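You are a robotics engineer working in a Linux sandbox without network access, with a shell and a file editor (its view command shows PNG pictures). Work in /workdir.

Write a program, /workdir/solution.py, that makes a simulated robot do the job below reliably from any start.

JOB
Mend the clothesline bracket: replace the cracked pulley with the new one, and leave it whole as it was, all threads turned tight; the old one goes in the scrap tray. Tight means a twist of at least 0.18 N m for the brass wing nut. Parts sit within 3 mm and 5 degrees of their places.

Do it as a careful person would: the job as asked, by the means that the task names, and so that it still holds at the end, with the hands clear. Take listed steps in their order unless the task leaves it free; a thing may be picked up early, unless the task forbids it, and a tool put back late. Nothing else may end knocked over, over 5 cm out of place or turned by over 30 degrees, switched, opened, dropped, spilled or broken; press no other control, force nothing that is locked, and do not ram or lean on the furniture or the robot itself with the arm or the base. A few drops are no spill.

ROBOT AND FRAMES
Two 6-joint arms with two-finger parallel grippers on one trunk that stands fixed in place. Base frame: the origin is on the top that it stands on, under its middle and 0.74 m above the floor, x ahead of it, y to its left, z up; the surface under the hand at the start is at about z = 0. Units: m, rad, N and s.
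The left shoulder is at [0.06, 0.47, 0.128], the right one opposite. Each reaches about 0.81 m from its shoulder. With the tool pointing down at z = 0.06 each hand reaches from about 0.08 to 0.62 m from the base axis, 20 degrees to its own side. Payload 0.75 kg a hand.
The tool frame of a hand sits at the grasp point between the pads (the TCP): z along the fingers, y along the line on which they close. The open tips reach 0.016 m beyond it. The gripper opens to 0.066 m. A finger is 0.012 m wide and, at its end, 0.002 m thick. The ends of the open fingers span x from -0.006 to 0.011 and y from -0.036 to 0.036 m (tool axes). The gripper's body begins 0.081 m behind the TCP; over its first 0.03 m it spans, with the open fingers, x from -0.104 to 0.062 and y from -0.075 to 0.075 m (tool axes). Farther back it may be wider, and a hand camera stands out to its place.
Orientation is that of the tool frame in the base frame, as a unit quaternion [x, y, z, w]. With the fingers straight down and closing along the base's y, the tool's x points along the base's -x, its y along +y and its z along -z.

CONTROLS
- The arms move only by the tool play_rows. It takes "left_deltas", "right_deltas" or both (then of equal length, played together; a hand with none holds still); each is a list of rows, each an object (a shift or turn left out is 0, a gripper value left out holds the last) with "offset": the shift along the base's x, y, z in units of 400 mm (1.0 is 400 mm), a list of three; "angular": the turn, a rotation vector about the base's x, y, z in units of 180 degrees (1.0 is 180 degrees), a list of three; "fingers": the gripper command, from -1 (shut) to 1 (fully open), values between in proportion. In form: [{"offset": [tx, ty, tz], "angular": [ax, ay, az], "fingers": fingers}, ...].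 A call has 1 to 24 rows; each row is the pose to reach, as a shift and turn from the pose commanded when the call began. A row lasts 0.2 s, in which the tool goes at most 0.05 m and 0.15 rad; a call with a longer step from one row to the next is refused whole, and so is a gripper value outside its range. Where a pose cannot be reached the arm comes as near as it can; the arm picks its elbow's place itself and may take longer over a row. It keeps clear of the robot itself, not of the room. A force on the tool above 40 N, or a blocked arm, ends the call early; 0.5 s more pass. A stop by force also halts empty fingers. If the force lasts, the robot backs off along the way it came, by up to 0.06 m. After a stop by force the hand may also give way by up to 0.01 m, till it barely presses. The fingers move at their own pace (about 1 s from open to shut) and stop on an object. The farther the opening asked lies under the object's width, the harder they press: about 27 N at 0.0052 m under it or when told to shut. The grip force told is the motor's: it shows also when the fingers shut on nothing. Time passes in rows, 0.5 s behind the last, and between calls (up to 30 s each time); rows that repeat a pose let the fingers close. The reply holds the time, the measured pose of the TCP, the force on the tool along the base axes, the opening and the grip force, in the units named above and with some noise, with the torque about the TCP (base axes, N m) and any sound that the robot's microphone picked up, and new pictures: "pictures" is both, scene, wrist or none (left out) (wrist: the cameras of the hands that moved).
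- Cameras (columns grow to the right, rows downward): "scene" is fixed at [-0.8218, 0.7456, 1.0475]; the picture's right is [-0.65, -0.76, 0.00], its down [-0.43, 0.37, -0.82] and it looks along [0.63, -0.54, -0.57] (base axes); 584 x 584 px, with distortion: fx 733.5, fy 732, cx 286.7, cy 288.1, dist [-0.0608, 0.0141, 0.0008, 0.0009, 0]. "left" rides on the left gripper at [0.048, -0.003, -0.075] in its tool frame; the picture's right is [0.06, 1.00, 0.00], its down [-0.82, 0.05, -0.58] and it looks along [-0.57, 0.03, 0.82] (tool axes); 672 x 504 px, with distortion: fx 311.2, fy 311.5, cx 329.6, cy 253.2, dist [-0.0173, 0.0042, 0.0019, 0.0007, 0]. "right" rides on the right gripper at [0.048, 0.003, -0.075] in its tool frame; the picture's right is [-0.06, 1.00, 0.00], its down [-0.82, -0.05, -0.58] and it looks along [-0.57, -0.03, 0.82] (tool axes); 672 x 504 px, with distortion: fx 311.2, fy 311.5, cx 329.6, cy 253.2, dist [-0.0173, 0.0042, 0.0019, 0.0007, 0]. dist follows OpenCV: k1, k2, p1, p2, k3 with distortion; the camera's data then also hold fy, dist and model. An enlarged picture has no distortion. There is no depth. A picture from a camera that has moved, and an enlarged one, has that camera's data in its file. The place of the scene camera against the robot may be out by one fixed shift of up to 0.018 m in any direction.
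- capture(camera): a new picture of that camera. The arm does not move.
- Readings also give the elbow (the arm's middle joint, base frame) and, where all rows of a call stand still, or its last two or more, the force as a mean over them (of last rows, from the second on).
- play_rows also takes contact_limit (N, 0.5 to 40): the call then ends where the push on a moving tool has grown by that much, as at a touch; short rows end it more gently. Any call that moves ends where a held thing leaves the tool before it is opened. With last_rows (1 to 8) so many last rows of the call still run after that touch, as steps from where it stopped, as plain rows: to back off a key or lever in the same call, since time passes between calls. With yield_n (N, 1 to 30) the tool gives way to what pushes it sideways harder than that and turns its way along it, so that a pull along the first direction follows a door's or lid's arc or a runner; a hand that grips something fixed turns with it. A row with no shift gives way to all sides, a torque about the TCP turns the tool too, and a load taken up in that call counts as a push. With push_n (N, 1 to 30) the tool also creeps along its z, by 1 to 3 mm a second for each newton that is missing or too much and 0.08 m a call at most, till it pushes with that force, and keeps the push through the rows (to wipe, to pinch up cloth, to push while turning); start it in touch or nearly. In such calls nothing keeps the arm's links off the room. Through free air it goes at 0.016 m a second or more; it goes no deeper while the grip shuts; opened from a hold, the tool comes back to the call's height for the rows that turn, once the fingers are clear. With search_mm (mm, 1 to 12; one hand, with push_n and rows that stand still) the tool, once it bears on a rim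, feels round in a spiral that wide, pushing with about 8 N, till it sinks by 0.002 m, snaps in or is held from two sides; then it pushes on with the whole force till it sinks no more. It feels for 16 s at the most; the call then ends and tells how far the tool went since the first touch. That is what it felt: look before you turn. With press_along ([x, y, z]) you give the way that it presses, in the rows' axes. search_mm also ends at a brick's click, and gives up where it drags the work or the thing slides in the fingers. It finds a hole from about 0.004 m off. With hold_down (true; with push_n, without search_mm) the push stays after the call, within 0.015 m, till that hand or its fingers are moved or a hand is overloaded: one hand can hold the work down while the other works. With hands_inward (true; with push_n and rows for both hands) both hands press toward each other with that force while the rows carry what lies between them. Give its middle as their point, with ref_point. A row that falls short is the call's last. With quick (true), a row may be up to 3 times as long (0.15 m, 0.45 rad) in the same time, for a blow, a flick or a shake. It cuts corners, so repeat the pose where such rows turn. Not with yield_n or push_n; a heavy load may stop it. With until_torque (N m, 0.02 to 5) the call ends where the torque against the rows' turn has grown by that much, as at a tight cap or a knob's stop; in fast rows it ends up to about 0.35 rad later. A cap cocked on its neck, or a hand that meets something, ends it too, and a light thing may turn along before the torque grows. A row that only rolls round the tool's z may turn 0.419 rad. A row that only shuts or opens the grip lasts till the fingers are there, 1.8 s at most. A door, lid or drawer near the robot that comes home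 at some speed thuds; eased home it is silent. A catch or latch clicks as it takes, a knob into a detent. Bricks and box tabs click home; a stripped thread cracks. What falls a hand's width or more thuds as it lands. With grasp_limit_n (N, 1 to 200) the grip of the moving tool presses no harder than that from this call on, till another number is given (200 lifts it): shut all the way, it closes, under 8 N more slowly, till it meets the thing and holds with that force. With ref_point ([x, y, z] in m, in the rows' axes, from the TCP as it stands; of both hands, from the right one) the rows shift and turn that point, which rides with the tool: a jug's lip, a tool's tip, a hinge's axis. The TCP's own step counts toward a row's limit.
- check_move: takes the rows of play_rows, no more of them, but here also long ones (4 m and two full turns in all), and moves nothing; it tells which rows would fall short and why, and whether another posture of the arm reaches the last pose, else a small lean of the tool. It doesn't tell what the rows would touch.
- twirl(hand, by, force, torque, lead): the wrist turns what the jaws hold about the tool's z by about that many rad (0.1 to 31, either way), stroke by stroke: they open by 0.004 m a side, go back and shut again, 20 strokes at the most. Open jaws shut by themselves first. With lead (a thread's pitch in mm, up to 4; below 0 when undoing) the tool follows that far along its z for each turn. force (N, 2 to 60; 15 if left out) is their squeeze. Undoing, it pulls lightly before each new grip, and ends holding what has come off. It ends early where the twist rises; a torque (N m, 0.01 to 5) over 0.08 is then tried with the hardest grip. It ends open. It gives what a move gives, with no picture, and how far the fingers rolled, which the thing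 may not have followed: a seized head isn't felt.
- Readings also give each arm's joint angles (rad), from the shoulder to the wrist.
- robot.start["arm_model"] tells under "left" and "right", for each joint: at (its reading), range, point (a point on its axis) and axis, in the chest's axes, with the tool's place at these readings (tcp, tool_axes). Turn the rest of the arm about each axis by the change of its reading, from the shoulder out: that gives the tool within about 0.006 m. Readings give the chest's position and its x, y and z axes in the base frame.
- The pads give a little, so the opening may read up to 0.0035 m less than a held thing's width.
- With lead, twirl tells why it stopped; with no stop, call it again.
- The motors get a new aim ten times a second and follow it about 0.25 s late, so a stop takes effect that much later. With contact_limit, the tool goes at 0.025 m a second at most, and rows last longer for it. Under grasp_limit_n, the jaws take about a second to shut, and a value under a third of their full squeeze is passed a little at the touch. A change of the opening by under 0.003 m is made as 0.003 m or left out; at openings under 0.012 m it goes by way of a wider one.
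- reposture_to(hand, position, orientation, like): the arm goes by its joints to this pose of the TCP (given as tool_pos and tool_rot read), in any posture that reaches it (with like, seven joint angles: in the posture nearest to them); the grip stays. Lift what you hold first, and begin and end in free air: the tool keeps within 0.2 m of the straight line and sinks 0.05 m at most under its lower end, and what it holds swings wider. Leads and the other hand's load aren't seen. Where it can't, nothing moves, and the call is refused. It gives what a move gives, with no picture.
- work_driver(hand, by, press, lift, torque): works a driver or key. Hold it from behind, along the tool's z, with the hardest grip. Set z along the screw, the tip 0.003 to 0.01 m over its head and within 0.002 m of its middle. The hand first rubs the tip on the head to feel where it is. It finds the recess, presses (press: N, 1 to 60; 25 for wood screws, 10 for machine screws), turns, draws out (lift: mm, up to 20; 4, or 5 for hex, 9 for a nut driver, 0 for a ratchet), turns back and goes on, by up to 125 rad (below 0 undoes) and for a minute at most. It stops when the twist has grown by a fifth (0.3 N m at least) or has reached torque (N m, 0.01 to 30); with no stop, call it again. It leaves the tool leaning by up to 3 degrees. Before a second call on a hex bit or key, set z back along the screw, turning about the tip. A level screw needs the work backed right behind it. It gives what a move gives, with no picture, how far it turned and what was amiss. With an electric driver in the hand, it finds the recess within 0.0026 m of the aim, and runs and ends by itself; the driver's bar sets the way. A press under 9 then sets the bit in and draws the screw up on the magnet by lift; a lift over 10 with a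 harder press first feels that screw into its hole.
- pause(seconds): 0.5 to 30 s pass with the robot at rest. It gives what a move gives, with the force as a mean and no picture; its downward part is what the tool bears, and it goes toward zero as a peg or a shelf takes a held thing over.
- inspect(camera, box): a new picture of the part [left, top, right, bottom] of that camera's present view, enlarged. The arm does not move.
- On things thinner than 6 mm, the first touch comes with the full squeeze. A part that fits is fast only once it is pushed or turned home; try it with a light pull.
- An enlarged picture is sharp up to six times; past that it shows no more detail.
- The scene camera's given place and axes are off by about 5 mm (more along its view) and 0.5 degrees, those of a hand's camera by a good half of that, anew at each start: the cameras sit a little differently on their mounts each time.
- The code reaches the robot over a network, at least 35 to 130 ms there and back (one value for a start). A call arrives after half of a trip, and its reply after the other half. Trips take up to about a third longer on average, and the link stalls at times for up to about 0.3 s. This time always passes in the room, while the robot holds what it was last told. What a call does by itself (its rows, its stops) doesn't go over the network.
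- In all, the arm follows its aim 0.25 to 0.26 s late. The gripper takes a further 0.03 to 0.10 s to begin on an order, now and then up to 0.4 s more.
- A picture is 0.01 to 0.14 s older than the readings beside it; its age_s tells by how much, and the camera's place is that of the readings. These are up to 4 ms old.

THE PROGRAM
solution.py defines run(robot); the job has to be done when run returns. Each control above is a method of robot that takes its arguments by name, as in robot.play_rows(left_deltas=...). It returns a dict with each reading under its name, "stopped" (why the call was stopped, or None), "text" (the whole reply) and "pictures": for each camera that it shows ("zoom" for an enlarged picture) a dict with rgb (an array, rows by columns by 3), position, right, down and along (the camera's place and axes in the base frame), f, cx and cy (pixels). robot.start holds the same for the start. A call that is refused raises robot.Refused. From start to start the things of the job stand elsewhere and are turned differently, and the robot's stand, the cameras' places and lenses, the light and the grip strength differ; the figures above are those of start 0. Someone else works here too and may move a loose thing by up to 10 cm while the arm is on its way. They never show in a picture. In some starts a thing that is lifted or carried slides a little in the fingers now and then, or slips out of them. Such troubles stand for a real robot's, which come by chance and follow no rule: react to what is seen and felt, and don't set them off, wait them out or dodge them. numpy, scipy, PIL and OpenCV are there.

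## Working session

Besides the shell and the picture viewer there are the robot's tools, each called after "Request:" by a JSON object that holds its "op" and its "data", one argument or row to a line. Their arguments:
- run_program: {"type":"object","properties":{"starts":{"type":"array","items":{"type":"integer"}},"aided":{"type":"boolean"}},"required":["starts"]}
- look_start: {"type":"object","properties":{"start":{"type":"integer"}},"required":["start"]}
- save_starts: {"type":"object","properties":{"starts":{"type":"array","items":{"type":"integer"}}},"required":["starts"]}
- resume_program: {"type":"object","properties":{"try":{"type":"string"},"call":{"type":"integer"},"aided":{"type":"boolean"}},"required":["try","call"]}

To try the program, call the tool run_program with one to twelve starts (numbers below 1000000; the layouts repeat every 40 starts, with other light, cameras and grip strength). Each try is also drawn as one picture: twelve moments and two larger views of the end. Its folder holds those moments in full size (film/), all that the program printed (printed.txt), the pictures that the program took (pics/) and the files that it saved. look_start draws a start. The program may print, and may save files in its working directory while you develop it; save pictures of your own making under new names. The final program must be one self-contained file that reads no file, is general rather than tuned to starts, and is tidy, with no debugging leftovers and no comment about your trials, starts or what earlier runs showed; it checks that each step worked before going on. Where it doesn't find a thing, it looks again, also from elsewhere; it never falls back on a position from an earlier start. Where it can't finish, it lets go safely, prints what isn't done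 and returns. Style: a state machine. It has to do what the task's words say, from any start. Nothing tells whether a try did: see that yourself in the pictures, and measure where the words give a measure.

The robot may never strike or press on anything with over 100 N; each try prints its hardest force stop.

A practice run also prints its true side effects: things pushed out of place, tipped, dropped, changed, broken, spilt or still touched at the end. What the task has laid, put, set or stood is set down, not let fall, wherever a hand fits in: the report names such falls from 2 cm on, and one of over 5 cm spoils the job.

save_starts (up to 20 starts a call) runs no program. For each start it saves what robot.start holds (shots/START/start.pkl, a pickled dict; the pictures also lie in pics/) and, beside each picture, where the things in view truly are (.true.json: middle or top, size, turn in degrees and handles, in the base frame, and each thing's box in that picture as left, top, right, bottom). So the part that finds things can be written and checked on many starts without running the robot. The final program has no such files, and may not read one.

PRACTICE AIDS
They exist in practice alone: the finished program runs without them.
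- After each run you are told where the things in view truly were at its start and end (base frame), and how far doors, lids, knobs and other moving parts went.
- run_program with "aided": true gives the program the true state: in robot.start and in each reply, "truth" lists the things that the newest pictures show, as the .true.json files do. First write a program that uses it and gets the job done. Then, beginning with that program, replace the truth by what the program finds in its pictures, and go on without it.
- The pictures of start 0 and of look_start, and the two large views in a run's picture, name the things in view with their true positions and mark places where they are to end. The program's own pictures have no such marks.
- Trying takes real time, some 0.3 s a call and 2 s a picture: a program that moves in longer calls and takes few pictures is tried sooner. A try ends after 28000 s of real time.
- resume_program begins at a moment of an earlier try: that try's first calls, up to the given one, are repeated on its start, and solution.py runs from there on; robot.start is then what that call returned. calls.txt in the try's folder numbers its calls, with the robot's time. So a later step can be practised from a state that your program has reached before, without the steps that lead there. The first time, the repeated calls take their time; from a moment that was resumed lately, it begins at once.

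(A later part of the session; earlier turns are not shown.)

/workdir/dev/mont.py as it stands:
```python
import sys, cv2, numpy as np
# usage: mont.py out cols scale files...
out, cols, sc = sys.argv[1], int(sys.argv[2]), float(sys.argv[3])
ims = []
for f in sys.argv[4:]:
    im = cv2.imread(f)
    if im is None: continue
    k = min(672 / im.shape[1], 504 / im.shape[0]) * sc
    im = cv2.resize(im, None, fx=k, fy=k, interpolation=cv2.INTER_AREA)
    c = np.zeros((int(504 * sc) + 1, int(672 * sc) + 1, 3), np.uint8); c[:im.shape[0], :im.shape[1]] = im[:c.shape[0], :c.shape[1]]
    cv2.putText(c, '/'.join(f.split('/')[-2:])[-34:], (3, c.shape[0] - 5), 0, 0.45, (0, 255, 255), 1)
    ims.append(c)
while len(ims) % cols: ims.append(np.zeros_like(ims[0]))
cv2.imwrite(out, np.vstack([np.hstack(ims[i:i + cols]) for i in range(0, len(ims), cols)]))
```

```bash
cd /workdir/runs; grep '##' 023_start0/dbg.txt; grep '##' 023_start1/dbg.txt; ls 023_start0 | head -20; awk '{print $3}' 023_start0/dbg.txt | sort | uniq -c | sort -rn | head -20; head -c 1500 023_start0/calls.txt
```

```text
  36   50.5 ## unscrew wing nut
 181  362.1 ## unscrew wing nut
 352  746.4 ## lay_aside keeper bar
 357  750.4 ## lay_aside keeper bar
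 390  812.5 ## scrap cracked pulley
 447  899.5 ## mount new pulley
 458  908.1 ## mount new pulley
 507 1005.2 ## mount keeper bar
 540 1067.0 ## start_nut wing nut
 546 1073.0 ## start_nut wing nut
 588 1179.8 ## start_nut: row 6 steps farther than a row can; nothing moved
 604 1208.2 ## start_nut wing nut
 633 1262.1 ## tighten wing nut
 758 1561.4 ## start_nut wing nut
 794 1645.7 ## start_nut: the wing nut does not show in the fingers
 811 1681.9 ## start_nut wing nut
 844 1738.8 ## tighten wing nut
 999 2137.1 ## inspect 
1024 2156.1 ## Done: the bracket is mended.
  36   49.1 ## unscrew wing nut
 196  395.5 ## unscrew wing nut
 399  867.9 ## lay_aside keeper bar
 404  873.0 ## lay_aside keeper bar
 433  919.5 ## scrap cracked pulley
 504 1019.1 ## mount new pulley
 542 1074.6 ## mount keeper bar
 574 1136.0 ## start_nut wing nut
 606 1214.1 ## tighten wing nut
 736 1528.4 ## start_nut wing nut
 779 1647.5 ## tighten wing nut
 964 2131.4 ## inspect 
 989 2149.7 ## Done: the bracket is mended.
calls.txt
dbg.txt
film
film.png
pics
printed.txt
solution.py
v0040_follow.jpg
v0044_follow.jpg
v0046_follow.jpg
v0054_follow.jpg
v0057_follow.jpg
v0065_follow.jpg
v0073_follow.jpg
v0081_follow.jpg
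v0083_follow.jpg
v0091_follow.jpg
v0093_follow.jpg
v0101_follow.jpg
v0104_follow.jpg
    206 align
    150 follow
    142 settle
     82 shift
     73 twist
     50 hold
     47 plan
     40 route
     38 play
     19 ##
      3 check:
      2 search
      1 bracket
      1 REFUSED
1 2.7 s play_rows
2 4.6 s play_rows
3 4.7 s capture
4 6.5 s play_rows
5 6.7 s capture
6 7.7 s play_rows
7 7.8 s capture
8 9.0 s play_rows
9 9.1 s capture
10 10.2 s play_rows
11 10.3 s capture
12 13.9 s play_rows
13 14.1 s capture
14 17.5 s play_rows
15 17.6 s capture
16 18.9 s play_rows
17 19.0 s capture
18 22.5 s play_rows
19 26.3 s play_rows
20 28.9 s capture
21 30.7 s play_rows
22 30.8 s capture
23 31.8 s play_rows
24 31.9 s capture
25 33.0 s play_rows
26 33.1 s capture
27 34.4 s play_rows
28 34.5 s capture
29 38.2 s play_rows
30 38.3 s capture
31 41.7 s play_rows
32 41.9 s capture
33 43.1 s play_rows
34 43.2 s capture
35 46.8 s play_rows
36 50.5 s play_rows
37 61.3 s check_move
38 61.5 s check_move
39 64.0 s play_rows
40 64.0 s capture
41 65.8 s play_rows
42 69.8 s play_rows
43 73.3 s play_rows
44 73.4 s capture
45 77.6 s play_rows
46 77.7 s capture
47 79.6 s play_rows
48 84.7 s play_rows
49 85.6 s play_rows
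50 86.4 s play_rows
51 88.6 s play_rows
52 90.9 s play_rows
53 94.3 s play_rows
54 94.4 s capture
55 98.2 s play_rows
56 101.7 s play_rows
57 101.8 s capture
58 103.8 s play_rows
59 109.0 s play_rows
60 109.8 s play_rows
61 110.7 s play_rows
62 112.5 s play_rows
63 114.7 s play_rows
64 118.2 s play_rows
65 118.3 s capture
66 120.3 s play_rows
67 125.4 s play_rows
68 126.2 s play_rows
69 127.0 s play_rows
70 128.9 s play_rows
71 131.1 s play_rows
72 134.6 s play_rows
73 134.7 s capture
74 136.6 s play_rows
75 141.7 s play_rows
76 142.6 s play_rows
77 143.4 s play_rows
```

```bash
cd /workdir/runs; grep -n -A75 '## start_nut' 023_start0/dbg.txt | cut -c1-230 | sed -n 1,80p
```

```text
431: 540 1067.0 ## start_nut wing nut
432- 542 1067.0  plan put right 1.22 [198.0, -187.6, 107.5] y-89 t0.0 [0. 0. 1.] 0.0s
433- 542 1067.0  plan transfer right 0.13 [300.0, -157.8, 18.8] y1 t0.2 [0. 0. 1.] 0.1s
434- 543 1067.0   route right [[197, -96, 151], [300, -158, 120], [300, -158, 94]] 0.6s
435- 546 1073.0    align right True ['0.86/159'] [0.9, -2.8, 1.1] [-0.6, -0.2, 0.4]
436- 546 1073.0   follow wing nut True ['0.90/65'] [299.3, -148.1, -1.7] y2 t0.3 d [-3.0, 9.7, -1.0] tool [1.6, -3.6, 100.9] TRUE [295.0, -156.0, 11.0] y-179 t0 err [4.3, 8.0, -2.2]
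437: 546 1073.0 ## start_nut wing nut
438- 548 1073.0  plan put right 1.38 [198.1, -192.0, 107.5] y91 t0.0 [0. 0. 1.] 0.0s
439- 548 1073.0  plan transfer right 0.08 [297.0, -148.1, 17.8] y2 t0.3 [0. 0. 1.] 0.1s
440- 549 1073.0   route right [[303, -157, 95], [297, -148, 93], [297, -148, 93]] 0.1s
441- 551 1074.9    align right True ['0.88/165'] [-0.2, -0.1, -0.2] [0.0, 0.0, 0.1]
442- 551 1074.9   follow wing nut True ['0.85/66'] [299.5, -148.2, -0.2] y2 t0.1 d [0.2, -0.2, 1.5] tool [8.5, -2.6, 92.9] TRUE [295.0, -156.0, 11.0] y-179 t0 err [4.5, 7.8, -0.7]
443- 553 1083.0    settle 2 [297.2, -148.3, 48.3] y2 t0.1 [0.0, 0.5, -0.0] F [2.9, 2.9, -0.9]
444- 554 1083.0    align right True ['0.74/58'] [0.6, 2.4, -1.7] [0.1, 0.2, 0.6]
445- 554 1083.0   follow wing nut True ['0.94/90'] [297.8, -147.4, -1.1] y3 t0.7 d [-1.8, 0.8, -1.0] tool [4.2, 1.0, 48.0] TRUE [295.0, -156.0, 11.0] y-179 t0 err [2.8, 8.7, -1.6]
446- 556 1090.8    settle 2 [295.5, -147.3, 18.4] y3 t0.7 [-0.6, -0.4, 0.3] F [-0.4, -1.3, -0.6]
447- 557 1090.8    align right False ['0.41/16'] [0.0, 0.0, 0.0] [0.0, 0.0, 0.0]
448- 557 1090.8   follow wing nut True ['0.97/111'] [298.1, -147.1, -0.8] y3 t0.5 d [0.3, 0.3, 0.3] tool [4.2, 0.3, 19.5] TRUE [295.0, -156.0, 11.0] y-179 t0 err [3.1, 9.0, -1.3]
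449- 559 1095.4    shift [0.0, 0.0, 50.0] -> [-1.9, -2.3, 42.2] F [-1.0, 0.4, -4.1] w 0.0132
450- 560 1095.4   hold wing nut True ['0.87/99'] [3.5, -0.1, 20.5] y0 t0.4 w 0.0132 at [295.3, -149.2, 40.8] y2 t1.2 TRUE [293.0, -157.0, 53.0] y-179 t1 err [2.3, 8.0, -1.7]
451- 561 1095.4  plan strokes right 3.07 [200.4, -189.5, 107.5] y-179 t0.0 [0. 0. 1.] 0.2s
452- 562 1095.4   route right [[295, -148, 150], [198, -186, 153], [198, -186, 153]] 0.8s
453- 565 1101.8    align right True ['0.94/269'] [-2.0, 3.0, -0.5] [-0.7, 0.2, -0.8]
454- 565 1101.8   hold wing nut True ['0.85/97'] [3.8, -0.0, 19.6] y1 t0.4 w 0.0132 at [200.9, -188.0, 134.4] y-91 t2.4 TRUE [198.0, -194.0, 143.0] y89 t1 err [2.7, 6.4, 1.9]
455- 568 1112.8    settle 3 [198.9, -185.8, 129.1] y-89 t0.4 [-0.5, -1.5, -0.5] F [0.8, -0.3, -0.7]
456- 569 1112.8    align right True ['0.93/286'] [-0.5, -0.4, 0.1] [-0.3, -0.0, -0.2]
457- 569 1112.8   hold wing nut True ['0.92/107'] [3.9, -0.1, 19.5] y0 t0.7 w 0.0132 at [198.8, -190.3, 109.6] y-90 t0.5 TRUE [196.0, -196.0, 118.0] y90 t1 err [2.7, 5.8, 2.1]
458- 572 1123.7    settle 3 [199.0, -185.7, 129.0] y-89 t0.7 [-0.2, -0.2, -0.6] F [1.7, 1.0, -0.7]
459- 573 1123.7    align right True ['0.93/292'] [-0.0, 0.1, 0.1] [-0.1, -0.0, -0.0]
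460- 573 1123.7   hold wing nut True ['0.94/108'] [3.8, -0.1, 19.6] y0 t0.7 w 0.0132 at [198.3, -188.3, 108.9] y-90 t0.0 TRUE [196.0, -194.0, 118.0] y90 t2 err [2.3, 5.7, 1.4]
461- 574 1134.7    play right 2 {'push_n': 5, 'search_mm': 5} [195.1, -193.9, 115.0] F [-0.5, 0.0, 2.0] Tz 0.05 w 0.0126 ['the right tool went since the first touch: [-0.0019, -0.0004, -0.0076]', 'stopped in row 2 (right hand): it
462- 575 1134.7    align right True ['0.91/288'] [0.1, -0.3, -0.1] [-0.1, -0.0, -0.0]
463- 575 1134.7   hold wing nut True ['0.42/59', '0.39/56', '0.67/84'] [9.8, 1.0, 10.3] y21 t29.4 w 0.0126 at [197.4, -192.5, 105.1] y-109 t27.5 TRUE [195.0, -191.0, 106.0] y69 t30 err [3.1, 3.2, 8.4]
464- 576 1152.8    play right 2 {'push_n': 5, 'search_mm': 5} [194.8, -194.0, 113.6] F [3.9, -0.4, 9.3] Tz -0.01 w 0.0124 ['the right tool went since the first touch: [-0.0003, -0.0001, -0.0014]']
465- 577 1152.8    align right True ['0.87/265'] [-0.1, 0.0, -0.5] [-0.1, 0.0, -0.1]
466- 577 1152.8   hold wing nut True ['0.82/90'] [8.5, 0.7, 15.3] y25 t30.9 w 0.0124 at [197.4, -191.0, 98.5] y-115 t28.8 TRUE [195.0, -191.0, 105.0] y64 t27 err [2.8, 5.0, 2.7]
467- 578 1154.8    shift [0.0, 0.0, 19.3] -> [-7.5, -1.5, 9.4] F [0.5, -0.9, -3.3] w 0.0124
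468- 579 1154.8    align right True ['0.90/278'] [-0.1, 0.3, 0.3] [0.0, -0.0, 0.0]
469- 579 1154.8   hold wing nut True ['0.81/88'] [8.3, 0.3, 15.9] y25 t31.0 w 0.0124 at [189.4, -192.4, 107.4] y-115 t29.9 TRUE [187.0, -193.0, 115.0] y65 t27 err [2.7, 5.9, 1.5]
470- 582 1167.0    settle 3 [199.6, -190.4, 127.4] y-67 t31.0 [-1.1, -1.0, -0.2] F [-2.4, -3.2, -1.6]
471- 583 1167.0    align right True ['0.94/188'] [2.5, -2.8, 1.1] [-0.6, -0.2, -0.1]
472- 583 1167.0   hold wing nut True ['0.74/79'] [8.1, 0.1, 16.6] y25 t31.0 w 0.0124 at [200.9, -186.6, 110.3] y-90 t1.3 TRUE [197.0, -193.0, 120.0] y89 t4 err [3.7, 6.3, 0.8]
473- 584 1171.0    settle 1 [199.8, -191.0, 127.9] y-68 t31.0 [-0.2, 0.5, 0.1] F [-0.7, -1.4, -0.3]
474- 585 1171.0    align right True ['0.94/191'] [0.1, 0.2, 0.3] [-0.0, -0.1, -0.0]
475- 585 1171.0   hold wing nut True ['0.73/78'] [8.0, 0.1, 17.0] y25 t31.2 w 0.0124 at [198.6, -188.2, 110.0] y-90 t0.1 TRUE [195.0, -194.0, 120.0] y89 t3 err [3.6, 5.8, 0.5]
476- 586 1179.8    play right 2 {'push_n': 5, 'search_mm': 5} [197.1, -197.7, 117.1] F [-0.7, -1.2, 0.9] Tz -0.05 w 0.0124 ['the right tool went since the first touch: [-0.0019, -0.0026, -0.0081]', 'stopped in row 2 (right hand): 
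477- 587 1179.8    align right True ['0.87/167'] [-0.9, -0.6, -0.0] [-0.2, 0.1, 0.1]
478- 587 1179.8   hold wing nut True ['0.75/80'] [8.2, 0.2, 16.9] y26 t35.0 w 0.0124 at [198.9, -190.3, 95.0] y-89 t3.3 TRUE [195.0, -195.0, 105.0] y88 t0 err [3.6, 5.2, 0.5]
479- 588 1179.8    REFUSED play_rows row 6 steps farther than a row can; nothing moved
480: 588 1179.8 ## start_nut: row 6 steps farther than a row can; nothing moved
481- 590 1182.8    shift [0.0, 0.0, 30.0] -> [-2.7, -0.8, 23.6] F [-0.7, -0.3, -4.0] w 0.0124
482- 591 1182.8  plan put right 0.36 [279.6, -154.9, 18.5] y-22 t35.0 [0. 0. 1.] 0.1s
483- 592 1182.8   route right [[200, -193, 180], [280, -155, 180], [280, -155, 69]] 0.5s
484- 596 1188.8    align right False ['0.40/33'] [0.0, 0.0, 0.0] [0.0, 0.0, 0.0]
485- 596 1188.8   hold wing nut True ['0.72/74'] [7.8, 0.1, 19.1] y26 t35.3 w 0.0124 at [277.1, -150.6, 50.9] y-45 t0.7 TRUE [276.0, -156.0, 65.0] y133 t5 err [1.0, 5.4, -3.6]
486- 599 1199.8    settle 3 [281.2, -155.4, 54.1] y-22 t35.3 [-0.9, 0.0, -0.2] F [0.2, -0.4, -1.2]
487- 600 1203.7    settle 1 [281.2, -155.4, 24.1] y-22 t35.3 [0.2, 0.4, 1.9] F [-1.1, -1.3, -1.2]
488- 601 1204.9    shift [-0.0, -0.0, -8.0] -> [1.3, 0.6, -4.5] F [0.1, -1.3, 2.0] w 0.0124
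489- 603 1208.2    shift [0.0, 0.0, 55.0] -> [-4.0, -2.1, 45.4] F [-0.4, -0.6, -3.7] w 0.0504
490- 604 1208.2    align right False ['0.34/65', '0.38/74'] [0.0, 0.0, 0.0] [0.0, 0.0, 0.0]
491- 604 1208.2   follow wing nut True ['0.86/90'] [279.3, -152.3, -5.2] y-45 t2.0 d [0.8, 0.3, -6.5] tool [40.7, -3.9, 58.4] TRUE [277.0, -157.0, 11.0] y134 t0 err [2.0, 4.9, -5.7]
492: 604 1208.2 ## start_nut wing nut
493- 606 1208.2  plan put right 1.34 [199.1, -187.1, 107.5] y-89 t0.0 [0. 0. 1.] 0.1s
494- 606 1208.2  plan transfer right 7.96 [277.1, -150.3, 14.2] y-45 t2.0 [0. 0. 1.] 0.1s
495- 607 1208.2   route right [[281, -155, 120], [277, -150, 120], [277, -150, 89]] 0.4s
496- 611 1214.1    align right True ['0.89/229'] [-3.6, -0.9, -1.3] [2.1, 0.1, 0.0]
497- 611 1214.1   follow wing nut True ['0.94/68'] [281.2, -149.1, -4.6] y-45 t0.5 d [1.9, 3.2, 0.6] tool [-3.4, -3.3, 98.5] TRUE [277.0, -157.0, 11.0] y134 t0 err [4.2, 7.8, -5.1]
498- 612 1218.8    settle 1 [279.6, -147.7, 43.9] y-45 t0.5 [0.0, -0.6, -0.1] F [0.2, 1.5, -0.2]
499- 613 1218.8    align right True ['0.74/83'] [-0.7, -0.6, 0.1] [-0.1, 0.0, 0.0]
500- 613 1218.8   follow wing nut True ['1.00/98'] [282.0, -150.3, -1.2] y-45 t0.5 d [0.8, -1.2, 3.3] tool [3.3, 0.3, 45.4] TRUE [277.0, -157.0, 11.0] y134 t0 err [5.1, 6.8, -1.7]
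501- 615 1226.5    settle 2 [280.4, -148.5, 18.2] y-45 t0.5 [0.5, 0.0, -0.8] F [0.6, 1.1, -0.8]
502- 616 1226.5    align right False ['0.59/16'] [0.0, 0.0, 0.0] [0.0, 0.0, 0.0]
503- 616 1226.5   follow wing nut True ['0.94/109'] [282.3, -150.7, -0.6] y-45 t0.4 d [0.2, -0.4, 0.6] tool [3.5, 0.9, 18.2] TRUE [277.0, -157.0, 11.0] y134 t0 err [5.3, 6.3, -1.1]
504- 618 1231.2    shift [0.0, 0.0, 50.0] -> [-1.8, -2.3, 41.6] F [0.4, -1.2, -3.9] w 0.0132
505- 619 1231.2   hold wing nut True ['0.83/95'] [3.2, 0.0, 18.1] y-0 t0.8 w 0.0132 at [280.4, -153.3, 41.0] y-45 t2.3 TRUE [275.0, -159.0, 52.0] y134 t1 err [5.5, 6.1, -0.5]
506- 620 1231.2  plan strokes right 3.07 [202.0, -189.8, 107.5] y-179 t0.0 [0. 0. 1.] 0.2s
507- 621 1231.2   route right [[281, -148, 150], [199, -186, 151], [199, -186, 151]] 0.5s
508- 624 1235.6    align right True ['0.94/282'] [-0.0, 3.1, -1.0] [-0.7, 0.2, -0.2]
509- 624 1235.6   hold wing nut True ['0.92/107'] [3.5, 0.2, 17.3] y-0 t0.5 w 0.0132 at [201.6, -186.1, 133.4] y-89 t1.1 TRUE [198.0, -192.0, 142.0] y90 t1 err [3.4, 6.0, 1.9]
510- 626 1243.1    settle 2 [199.7, -185.6, 126.8] y-89 t0.5 [0.4, -0.1, 0.0] F [1.3, 2.2, -0.2]
```

```bash
cd /workdir/runs; for r in 023_start1 023_start0 022_start0 021_start0; do echo $r; grep -B1 -A2 "'push_n': 5, 'search" $r/dbg.txt | grep -v align | sed 's/play \(right\|left\) 2 //; s/the \(right\|left\) tool went since the first touch//; s/stopped in row 2 (\(right\|left\) hand)//' | cut -c1-260; done; grep bracket 023_start1/dbg.txt 023_start0/dbg.txt | cut -c1-120
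```

```text
023_start1
 600 1186.0   hold wing nut True ['0.88/108'] [1.3, -0.1, 19.9] y-0 t0.2 w 0.0132 at [193.1, -189.5, 109.0] y-90 t0.6 TRUE [195.0, -196.0, 120.0] y90 t1 err [-1.9, 6.6, -0.5]
 601 1205.5    {'push_n': 5, 'search_mm': 5} [195.1, -191.1, 111.6] F [-1.5, 2.4, 7.2] Tz 0.03 w 0.0132 [': [0.0001, 0.0007, -0.0013]']
 602 1205.5   hold wing nut True ['0.90/112'] [1.8, -0.0, 18.7] y1 t0.2 w 0.0132 at [193.1, -188.4, 93.4] y-90 t0.7 TRUE [195.0, -195.0, 105.0] y89 t0 err [-1.7, 6.6, -1.1]
--
 763 1574.4   hold wing nut True ['0.89/108'] [0.9, -0.1, 20.2] y-0 t0.3 w 0.0132 at [194.0, -7.4, 110.1] y-82 t0.3 TRUE [198.0, -15.0, 120.0] y98 t1 err [-4.0, 7.6, 0.6]
 764 1593.7    {'push_n': 5, 'search_mm': 5} [212.1, -26.4, 105.8] F [-0.2, 1.4, 1.8] Tz -0.02 w 0.0132 [': [0.0146, -0.0151, -0.0145]', ': it sank and bears again, or is held from two sides; the commanded pose is now the measured one']
 765 1593.7   hold wing nut True ['0.67/80'] [0.5, -0.5, 20.5] y-2 t1.7 w 0.0132 at [209.4, -21.4, 87.9] y-81 t1.0 TRUE [213.0, -29.0, 99.0] y99 t3 err [-3.7, 7.7, -0.6]
 766 1614.8    {'push_n': 5, 'search_mm': 5} [230.7, -40.9, 70.1] F [-0.2, -0.2, -0.6] Tz -0.02 w 0.0132 [': [0.0183, -0.0152, -0.0357]', ': it sank and bears again, or is held from two sides; the commanded pose is now the measured one']
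 767 1614.8   hold wing nut True ['0.74/89'] [1.3, -0.4, 19.8] y-2 t3.1 w 0.0132 at [228.4, -35.6, 52.1] y-81 t1.4 TRUE [231.0, -44.0, 63.0] y98 t2 err [-2.6, 8.6, -0.4]
--
 773 1629.4   hold wing nut True ['0.92/109'] [1.5, -0.1, 19.4] y-2 t3.1 w 0.0132 at [192.8, -6.6, 111.6] y-82 t3.0 TRUE [197.0, -14.0, 122.0] y98 t4 err [-4.1, 7.9, 0.1]
 774 1639.0    {'push_n': 5, 'search_mm': 5} [194.5, -12.1, 111.8] F [1.0, 1.5, 0.5] Tz -0.02 w 0.0132 [': [-0.0028, -0.002, -0.0078]', ': it sank and bears again, or is held from two sides; the commanded pose is now the measured one']
 775 1639.0   hold wing nut True ['0.85/103'] [1.5, -0.1, 19.2] y-2 t2.0 w 0.0132 at [190.7, -6.8, 94.4] y-83 t1.0 TRUE [195.0, -15.0, 105.0] y97 t0 err [-4.5, 8.2, -0.1]
023_start0
 573 1123.7   hold wing nut True ['0.94/108'] [3.8, -0.1, 19.6] y0 t0.7 w 0.0132 at [198.3, -188.3, 108.9] y-90 t0.0 TRUE [196.0, -194.0, 118.0] y90 t2 err [2.3, 5.7, 1.4]
 574 1134.7    {'push_n': 5, 'search_mm': 5} [195.1, -193.9, 115.0] F [-0.5, 0.0, 2.0] Tz 0.05 w 0.0126 [': [-0.0019, -0.0004, -0.0076]', ': it sank and bears again, or is held from two sides; the commanded pose is now the measured one']
 575 1134.7   hold wing nut True ['0.42/59', '0.39/56', '0.67/84'] [9.8, 1.0, 10.3] y21 t29.4 w 0.0126 at [197.4, -192.5, 105.1] y-109 t27.5 TRUE [195.0, -191.0, 106.0] y69 t30 err [3.1, 3.2, 8.4]
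 576 1152.8    {'push_n': 5, 'search_mm': 5} [194.8, -194.0, 113.6] F [3.9, -0.4, 9.3] Tz -0.01 w 0.0124 [': [-0.0003, -0.0001, -0.0014]']
 577 1152.8   hold wing nut True ['0.82/90'] [8.5, 0.7, 15.3] y25 t30.9 w 0.0124 at [197.4, -191.0, 98.5] y-115 t28.8 TRUE [195.0, -191.0, 105.0] y64 t27 err [2.8, 5.0, 2.7]
--
 585 1171.0   hold wing nut True ['0.73/78'] [8.0, 0.1, 17.0] y25 t31.2 w 0.0124 at [198.6, -188.2, 110.0] y-90 t0.1 TRUE [195.0, -194.0, 120.0] y89 t3 err [3.6, 5.8, 0.5]
 586 1179.8    {'push_n': 5, 'search_mm': 5} [197.1, -197.7, 117.1] F [-0.7, -1.2, 0.9] Tz -0.05 w 0.0124 [': [-0.0019, -0.0026, -0.0081]', ': it sank and bears again, or is held from two sides; the commanded pose is now the measured one']
 587 1179.8   hold wing nut True ['0.75/80'] [8.2, 0.2, 16.9] y26 t35.0 w 0.0124 at [198.9, -190.3, 95.0] y-89 t3.3 TRUE [195.0, -195.0, 105.0] y88 t0 err [3.6, 5.2, 0.5]
--
 627 1243.1   hold wing nut True ['0.92/108'] [3.7, 0.1, 17.1] y-0 t0.5 w 0.0132 at [200.2, -188.6, 110.1] y-89 t0.5 TRUE [196.0, -194.0, 119.0] y90 t0 err [4.1, 5.4, 1.6]
 628 1253.4    {'push_n': 5, 'search_mm': 5} [194.7, -196.7, 112.1] F [-1.0, -1.1, 0.4] Tz 0.06 w 0.0132 [': [-0.0018, -0.0024, -0.0082]', ': it sank and bears again, or is held from two sides; the commanded pose is now the measured one']
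 629 1253.4   hold wing nut True ['0.90/104'] [3.8, 0.0, 17.0] y1 t1.3 w 0.0132 at [199.5, -189.8, 95.9] y-90 t1.2 TRUE [195.0, -195.0, 105.0] y89 t0 err [4.3, 5.3, 1.4]
--
 790 1620.0   hold wing nut True ['0.94/110'] [2.7, 0.1, 19.4] y-180 t0.6 w 0.0132 at [196.4, -9.0, 109.1] y91 t0.2 TRUE [199.0, -14.0, 118.0] y-90 t1 err [-2.6, 4.9, 1.6]
 791 1638.6    {'push_n': 5, 'search_mm': 5} [201.5, -21.9, 117.0] F [1.2, -8.9, 7.5] Tz 0.01 w 0.0132 [': [0.0052, -0.0024, -0.003]']
 792 1638.6   hold wing nut True ['0.71/85'] [0.5, -0.0, 18.5] y-175 t10.3 w 0.0132 at [202.7, -12.0, 101.6] y86 t8.1 TRUE [205.0, -19.0, 111.0] y-95 t7 err [-2.3, 5.5, 1.0]
 793 1645.7    {'push_n': 5, 'search_mm': 5} [207.3, -25.6, 105.1] F [-0.3, 3.0, -0.2] Tz 0.01 w 0.0132 [': [0.006, -0.0036, -0.0118]', ': it sank and bears again, or is held from two sides; the commanded pose is now the measured one']
 794 1645.7   hold wing nut False ['0.61/71', '0.38/51', '0.62/72', '0.41/58', '0.32/28'] [0.5, -0.0, 18.5] y-175 t10.3 w 0.0132 at [209.4, -15.3, 89.6] y87 t8.4 TRUE [211.0, -23.0, 99.0] y-95 t6 err [-1.6, 6.2, 1.0]
--
 838 1724.3   hold wing nut True ['0.91/107'] [3.7, -0.0, 19.1] y-179 t0.9 w 0.0132 at [192.4, -9.0, 107.7] y91 t0.0 TRUE [195.0, -14.0, 117.0] y-91 t1 err [-2.6, 5.0, 1.2]
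 839 1729.8    {'push_n': 5, 'search_mm': 5} [192.2, -17.3, 111.5] F [-0.3, 0.2, 0.9] Tz -0.03 w 0.0132 [': [-0.0002, 0.0007, -0.0069]', ': it sank and bears again, or is held from two sides; the commanded pose is now the measured one']
 840 1729.8   hold wing nut True ['0.89/102'] [3.2, -0.1, 19.1] y-180 t1.4 w 0.0132 at [193.0, -9.6, 95.2] y91 t0.8 TRUE [195.0, -15.0, 105.0] y-90 t0 err [-2.1, 5.3, 0.7]
022_start0
021_start0
023_start1/dbg.txt: 989 2149.7 ## Done: the bracket is mended.
023_start1/dbg.txt: 989 2149.7 bracket [191.8, -95.9, 0.0] y90 t0.0 [array([ 0.016 ,  0.0025, -0.0106, -0.0347,  0.0428,
023_start0/dbg.txt:1024 2156.1 ## Done: the bracket is mended.
023_start0/dbg.txt:1024 2156.1 bracket [196.8, -99.5, 0.0] y92 t0.0 [array([-0.0204, -0.0378,  0.0573,  0.0289,  0.0041,
```

```bash
cd /workdir/runs; awk '$1>=750 && $1<=764' 023_start1/dbg.txt | cut -c1-200; echo; awk '$1>=775 && $1<=791' 023_start0/dbg.txt | cut -c1-200;  echo; awk '$1>=828 && $1<=839' 023_start0/dbg.txt | cut -c1-200
```

```text
 750 1552.2    settle 3 [96.3, -62.1, 19.4] y180 t0.8 [-1.1, -0.7, -0.3] F [1.1, 0.3, -1.2]
 751 1552.2    align right False ['0.69/20'] [0.0, 0.0, 0.0] [0.0, 0.0, 0.0]
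 751 1552.2   follow wing nut True ['0.93/114'] [94.3, -62.3, -0.2] y-180 t0.6 d [0.6, -0.0, -0.1] tool [0.7, 0.6, 19.8] TRUE [98.0, -69.0, 11.0] y0 t0 err [-3.6, 6.8, -0.7]
 753 1556.8    shift [0.0, 0.0, 50.0] -> [-0.4, -2.8, 44.2] F [0.1, 0.5, -4.0] w 0.0132
 754 1556.8   hold wing nut True ['0.93/113'] [0.9, -0.2, 20.2] y-0 t0.4 w 0.0132 at [94.0, -65.8, 43.4] y-180 t2.2 TRUE [98.0, -72.0, 55.0] y0 t2 err [-3.9, 6.5, -1.1]
 755 1556.8  plan strokes right 4.56 [193.5, -7.4, 107.5] y-172 t0.0 [0. 0. 1.] 0.2s
 756 1556.8   route right [[96, -63, 150], [191, -7, 153], [191, -7, 153]] 0.7s
 759 1563.2    align right True ['0.99/157'] [0.2, 2.1, 1.2] [-1.5, -0.1, 0.3]
 759 1563.2   hold wing nut True ['0.88/105'] [0.7, -0.1, 20.5] y-0 t0.5 w 0.0132 at [187.8, -4.4, 133.8] y-82 t1.0 TRUE [193.0, -12.0, 144.0] y97 t2 err [-5.1, 7.8, 0.3]
 762 1574.4    settle 3 [191.5, -6.8, 130.0] y-82 t0.5 [0.9, 0.8, -0.2] F [2.0, 5.4, -0.8]
 763 1574.4    align right True ['0.98/150'] [-0.2, -0.0, 0.5] [-0.2, -0.3, 0.0]
 763 1574.4   hold wing nut True ['0.89/108'] [0.9, -0.1, 20.2] y-0 t0.3 w 0.0132 at [194.0, -7.4, 110.1] y-82 t0.3 TRUE [198.0, -15.0, 120.0] y98 t1 err [-4.0, 7.6, 0.6]
 764 1593.7    play right 2 {'push_n': 5, 'search_mm': 5} [212.1, -26.4, 105.8] F [-0.2, 1.4, 1.8] Tz -0.02 w 0.0132 ['the right tool went since the first touch: [0.0146, -0.0151, -0.0145]', 'stopped 

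 775 1590.3    align left False ['0.00/0'] [0.0, 0.0, 0.0] [0.0, 0.0, 0.0]
 775 1590.3   follow wing nut True ['0.96/112'] [93.6, -45.7, 0.5] y-88 t0.3 d [-0.3, -0.4, 0.1] tool [2.1, -0.1, 19.5] TRUE [96.0, -48.0, 11.0] y91 t0 err [-2.4, 2.3, -0.0]
 777 1594.6    shift [0.0, 0.0, 50.0] -> [-0.1, 1.6, 39.6] F [-0.5, -0.4, -3.8] w 0.0132
 778 1594.6   hold wing nut True ['0.93/111'] [2.6, 0.0, 19.5] y-180 t0.2 w 0.0132 at [93.5, -43.2, 40.6] y-88 t1.9 TRUE [96.0, -46.0, 51.0] y90 t1 err [-2.4, 2.5, 0.1]
 779 1594.6  plan strokes left 3.08 [195.1, -9.3, 107.5] y-178 t0.0 [0. 0. 1.] 0.2s
 780 1594.6   route left [[94, -47, 150], [197, -7, 152], [197, -7, 152]] 1.0s
 784 1604.9    align left True ['0.97/154'] [-0.3, -1.7, 1.9] [-0.7, 0.3, -0.6]
 784 1604.9   hold wing nut True ['0.97/114'] [2.6, 0.0, 19.6] y-180 t0.2 w 0.0132 at [195.3, -15.7, 130.1] y90 t3.4 TRUE [198.0, -21.0, 139.0] y-91 t3 err [-2.8, 4.7, 1.6]
 787 1616.1    settle 3 [197.2, -7.1, 129.1] y-89 t0.2 [1.3, -0.7, -1.0] F [0.7, -3.7, -0.5]
 788 1616.1    align left True ['0.96/157'] [-0.4, -0.3, 0.4] [-0.0, 0.2, 0.1]
 788 1616.1   hold wing nut True ['0.94/111'] [2.8, 0.1, 19.2] y-180 t0.5 w 0.0132 at [197.8, -10.8, 109.5] y91 t0.5 TRUE [200.0, -16.0, 118.0] y-90 t1 err [-2.1, 5.3, 2.0]
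 789 1620.0    settle 1 [197.2, -7.0, 128.7] y-89 t0.5 [0.3, 0.3, -0.3] F [-0.8, 1.2, -2.3]
 790 1620.0    align left True ['0.98/161'] [0.2, 0.1, -0.3] [-0.1, -0.1, 0.0]
 790 1620.0   hold wing nut True ['0.94/110'] [2.7, 0.1, 19.4] y-180 t0.6 w 0.0132 at [196.4, -9.0, 109.1] y91 t0.2 TRUE [199.0, -14.0, 118.0] y-90 t1 err [-2.6, 4.9, 1.6]
 791 1638.6    play left 2 {'push_n': 5, 'search_mm': 5} [201.5, -21.9, 117.0] F [1.2, -8.9, 7.5] Tz 0.01 w 0.0132 ['the left tool went since the first touch: [0.0052, -0.0024, -0.003]']

 828 1696.7   route left [[67, 104, 180], [193, -6, 180], [193, -6, 151]] 1.4s
 834 1713.3    align left True ['0.98/154'] [0.4, 1.3, 0.4] [-0.1, -0.1, -0.2]
 834 1713.3   hold wing nut True ['0.77/89'] [3.6, -0.1, 19.3] y-179 t0.6 w 0.0132 at [188.4, -11.9, 128.7] y91 t1.5 TRUE [191.0, -17.0, 138.0] y-91 t2 err [-2.4, 4.9, 1.2]
 837 1724.3    settle 3 [193.4, -6.0, 128.8] y-89 t0.6 [-0.1, 0.5, -1.9] F [-0.6, 0.8, -2.5]
 838 1724.3    align left True ['0.99/165'] [-0.2, -0.3, -0.5] [-0.1, 0.0, 0.1]
 838 1724.3   hold wing nut True ['0.91/107'] [3.7, -0.0, 19.1] y-179 t0.9 w 0.0132 at [192.4, -9.0, 107.7] y91 t0.0 TRUE [195.0, -14.0, 117.0] y-91 t1 err [-2.6, 5.0, 1.2]
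 839 1729.8    play left 2 {'push_n': 5, 'search_mm': 5} [192.2, -17.3, 111.5] F [-0.3, 0.2, 0.9] Tz -0.03 w 0.0132 ['the left tool went since the first touch: [-0.0002, 0.0007, -0.0069]', 'stopped in
```

```bash
cd /workdir/runs; ls 023_start1/pics | head -5; ls 023_start1/pics | wc -l; python3 ../dev/mont.py ../pics/v.png 2 1 023_start1/v0763_hold.jpg 023_start0/v0790_hold.jpg 023_start1/v0600_hold.jpg 023_start0/v0838_hold.jpg
```

```text
000_left.json
000_left.png
000_right.json
000_right.png
000_scene.json
400
```

View /workdir/pics/v.png

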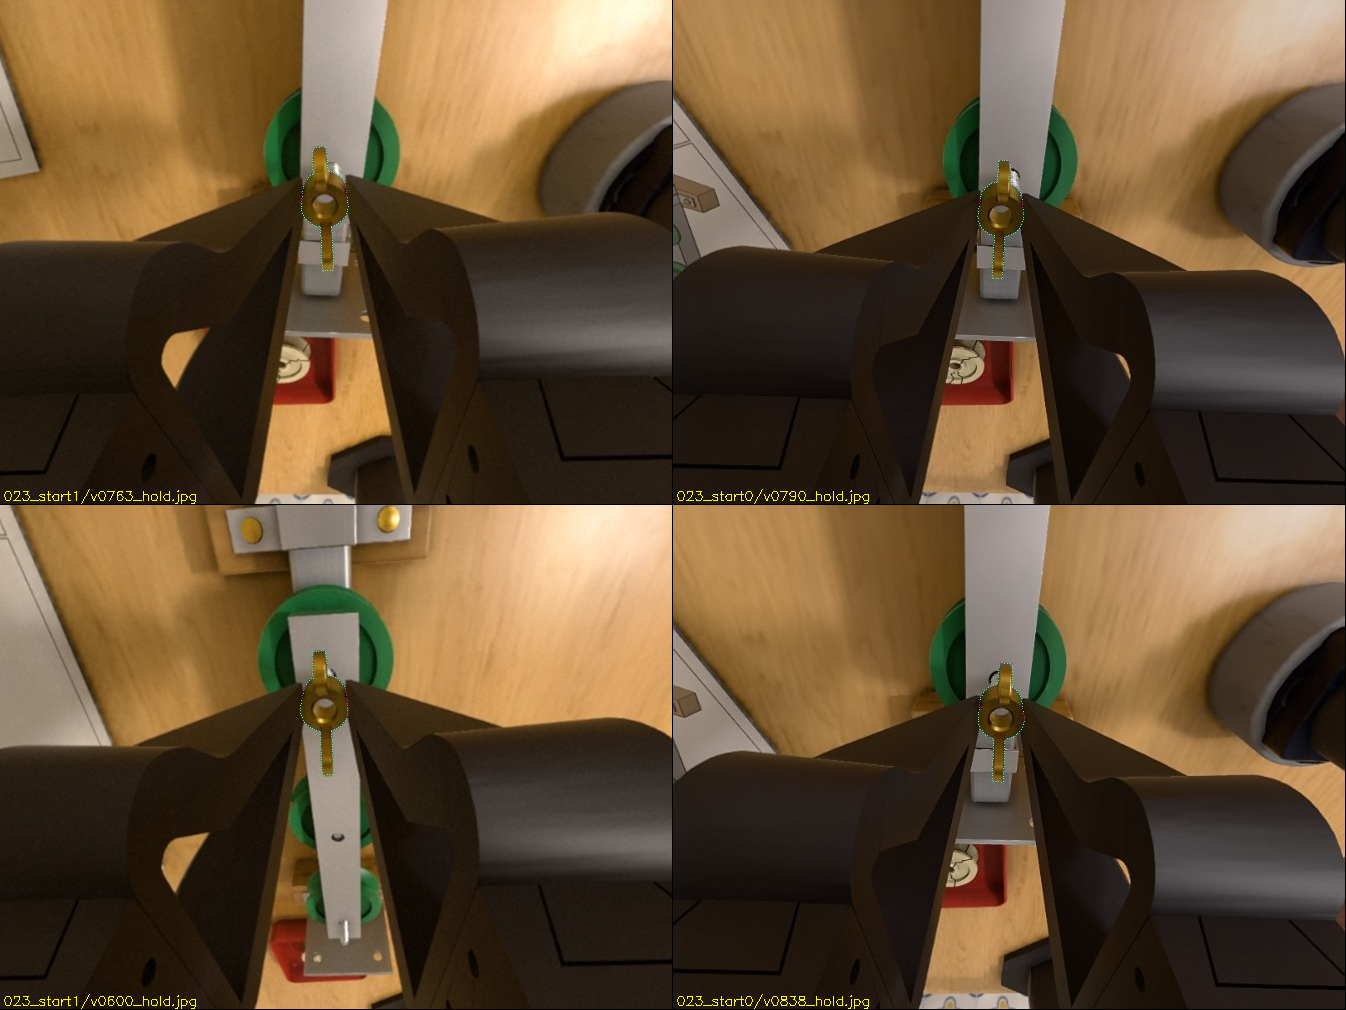

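```bash
cd /workdir/runs; for r in 023_start0 023_start1 023_start3 023_start12; do echo $r; ls -l --time-style=full-iso $r/v*.jpg | awk '{print $7, $9}' | sed -n '1p;20p;60p;$p'; ls -l --time-style=full-iso $r/dbg.txt $r/film.png $r/calls.txt| awk '{print $7, $9}'; tail -1 $r/calls.txt; done; cat 023_start0/printed.txt
```

```text
023_start0
16:39:28.569344177 023_start0/v0040_follow.jpg
16:42:56.981971821 023_start0/v0150_follow.jpg
16:50:07.576992751 023_start0/v0374_follow.jpg
17:13:55.402711835 023_start0/v1021_follow.jpg
00:00:00.000000000 023_start0/calls.txt
17:13:58.294863426 023_start0/dbg.txt
00:00:00.000000000 023_start0/film.png
1023 2156.3 s check_move
023_start1
16:39:32.106234002 023_start1/v0040_follow.jpg
16:42:51.191874521 023_start1/v0150_follow.jpg
16:50:08.118632898 023_start1/v0390_hold.jpg
17:11:25.937364744 023_start1/v0986_follow.jpg
00:00:00.000000000 023_start1/calls.txt
17:11:30.058863426 023_start1/dbg.txt
00:00:00.000000000 023_start1/film.png
989 2149.8 s check_move
023_start3
16:39:23.112730131 023_start3/v0040_follow.jpg
16:43:08.239101679 023_start3/v0169_follow.jpg
16:49:56.399067091 023_start3/v0390_follow.jpg
16:50:27.311802503 023_start3/v0408_follow.jpg
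00:00:00.000000000 023_start3/calls.txt
16:50:33.814863426 023_start3/dbg.txt
00:00:00.000000000 023_start3/film.png
410 850.4 s play_rows
023_start12
16:39:27.531835680 023_start12/v0040_follow.jpg
16:43:03.610737936 023_start12/v0155_follow.jpg
16:50:01.967047986 023_start12/v0385_follow.jpg
16:53:46.464147971 023_start12/v0516_follow.jpg
00:00:00.000000000 023_start12/calls.txt
16:53:49.670863426 023_start12/dbg.txt
00:00:00.000000000 023_start12/film.png
520 1001.0 s play_rows
588 start_nut: row 6 steps farther than a row can; nothing moved
794 start_nut: the wing nut does not show in the fingers
1024 Done: the bracket is mended.
calls 1024 time 2156.1
```

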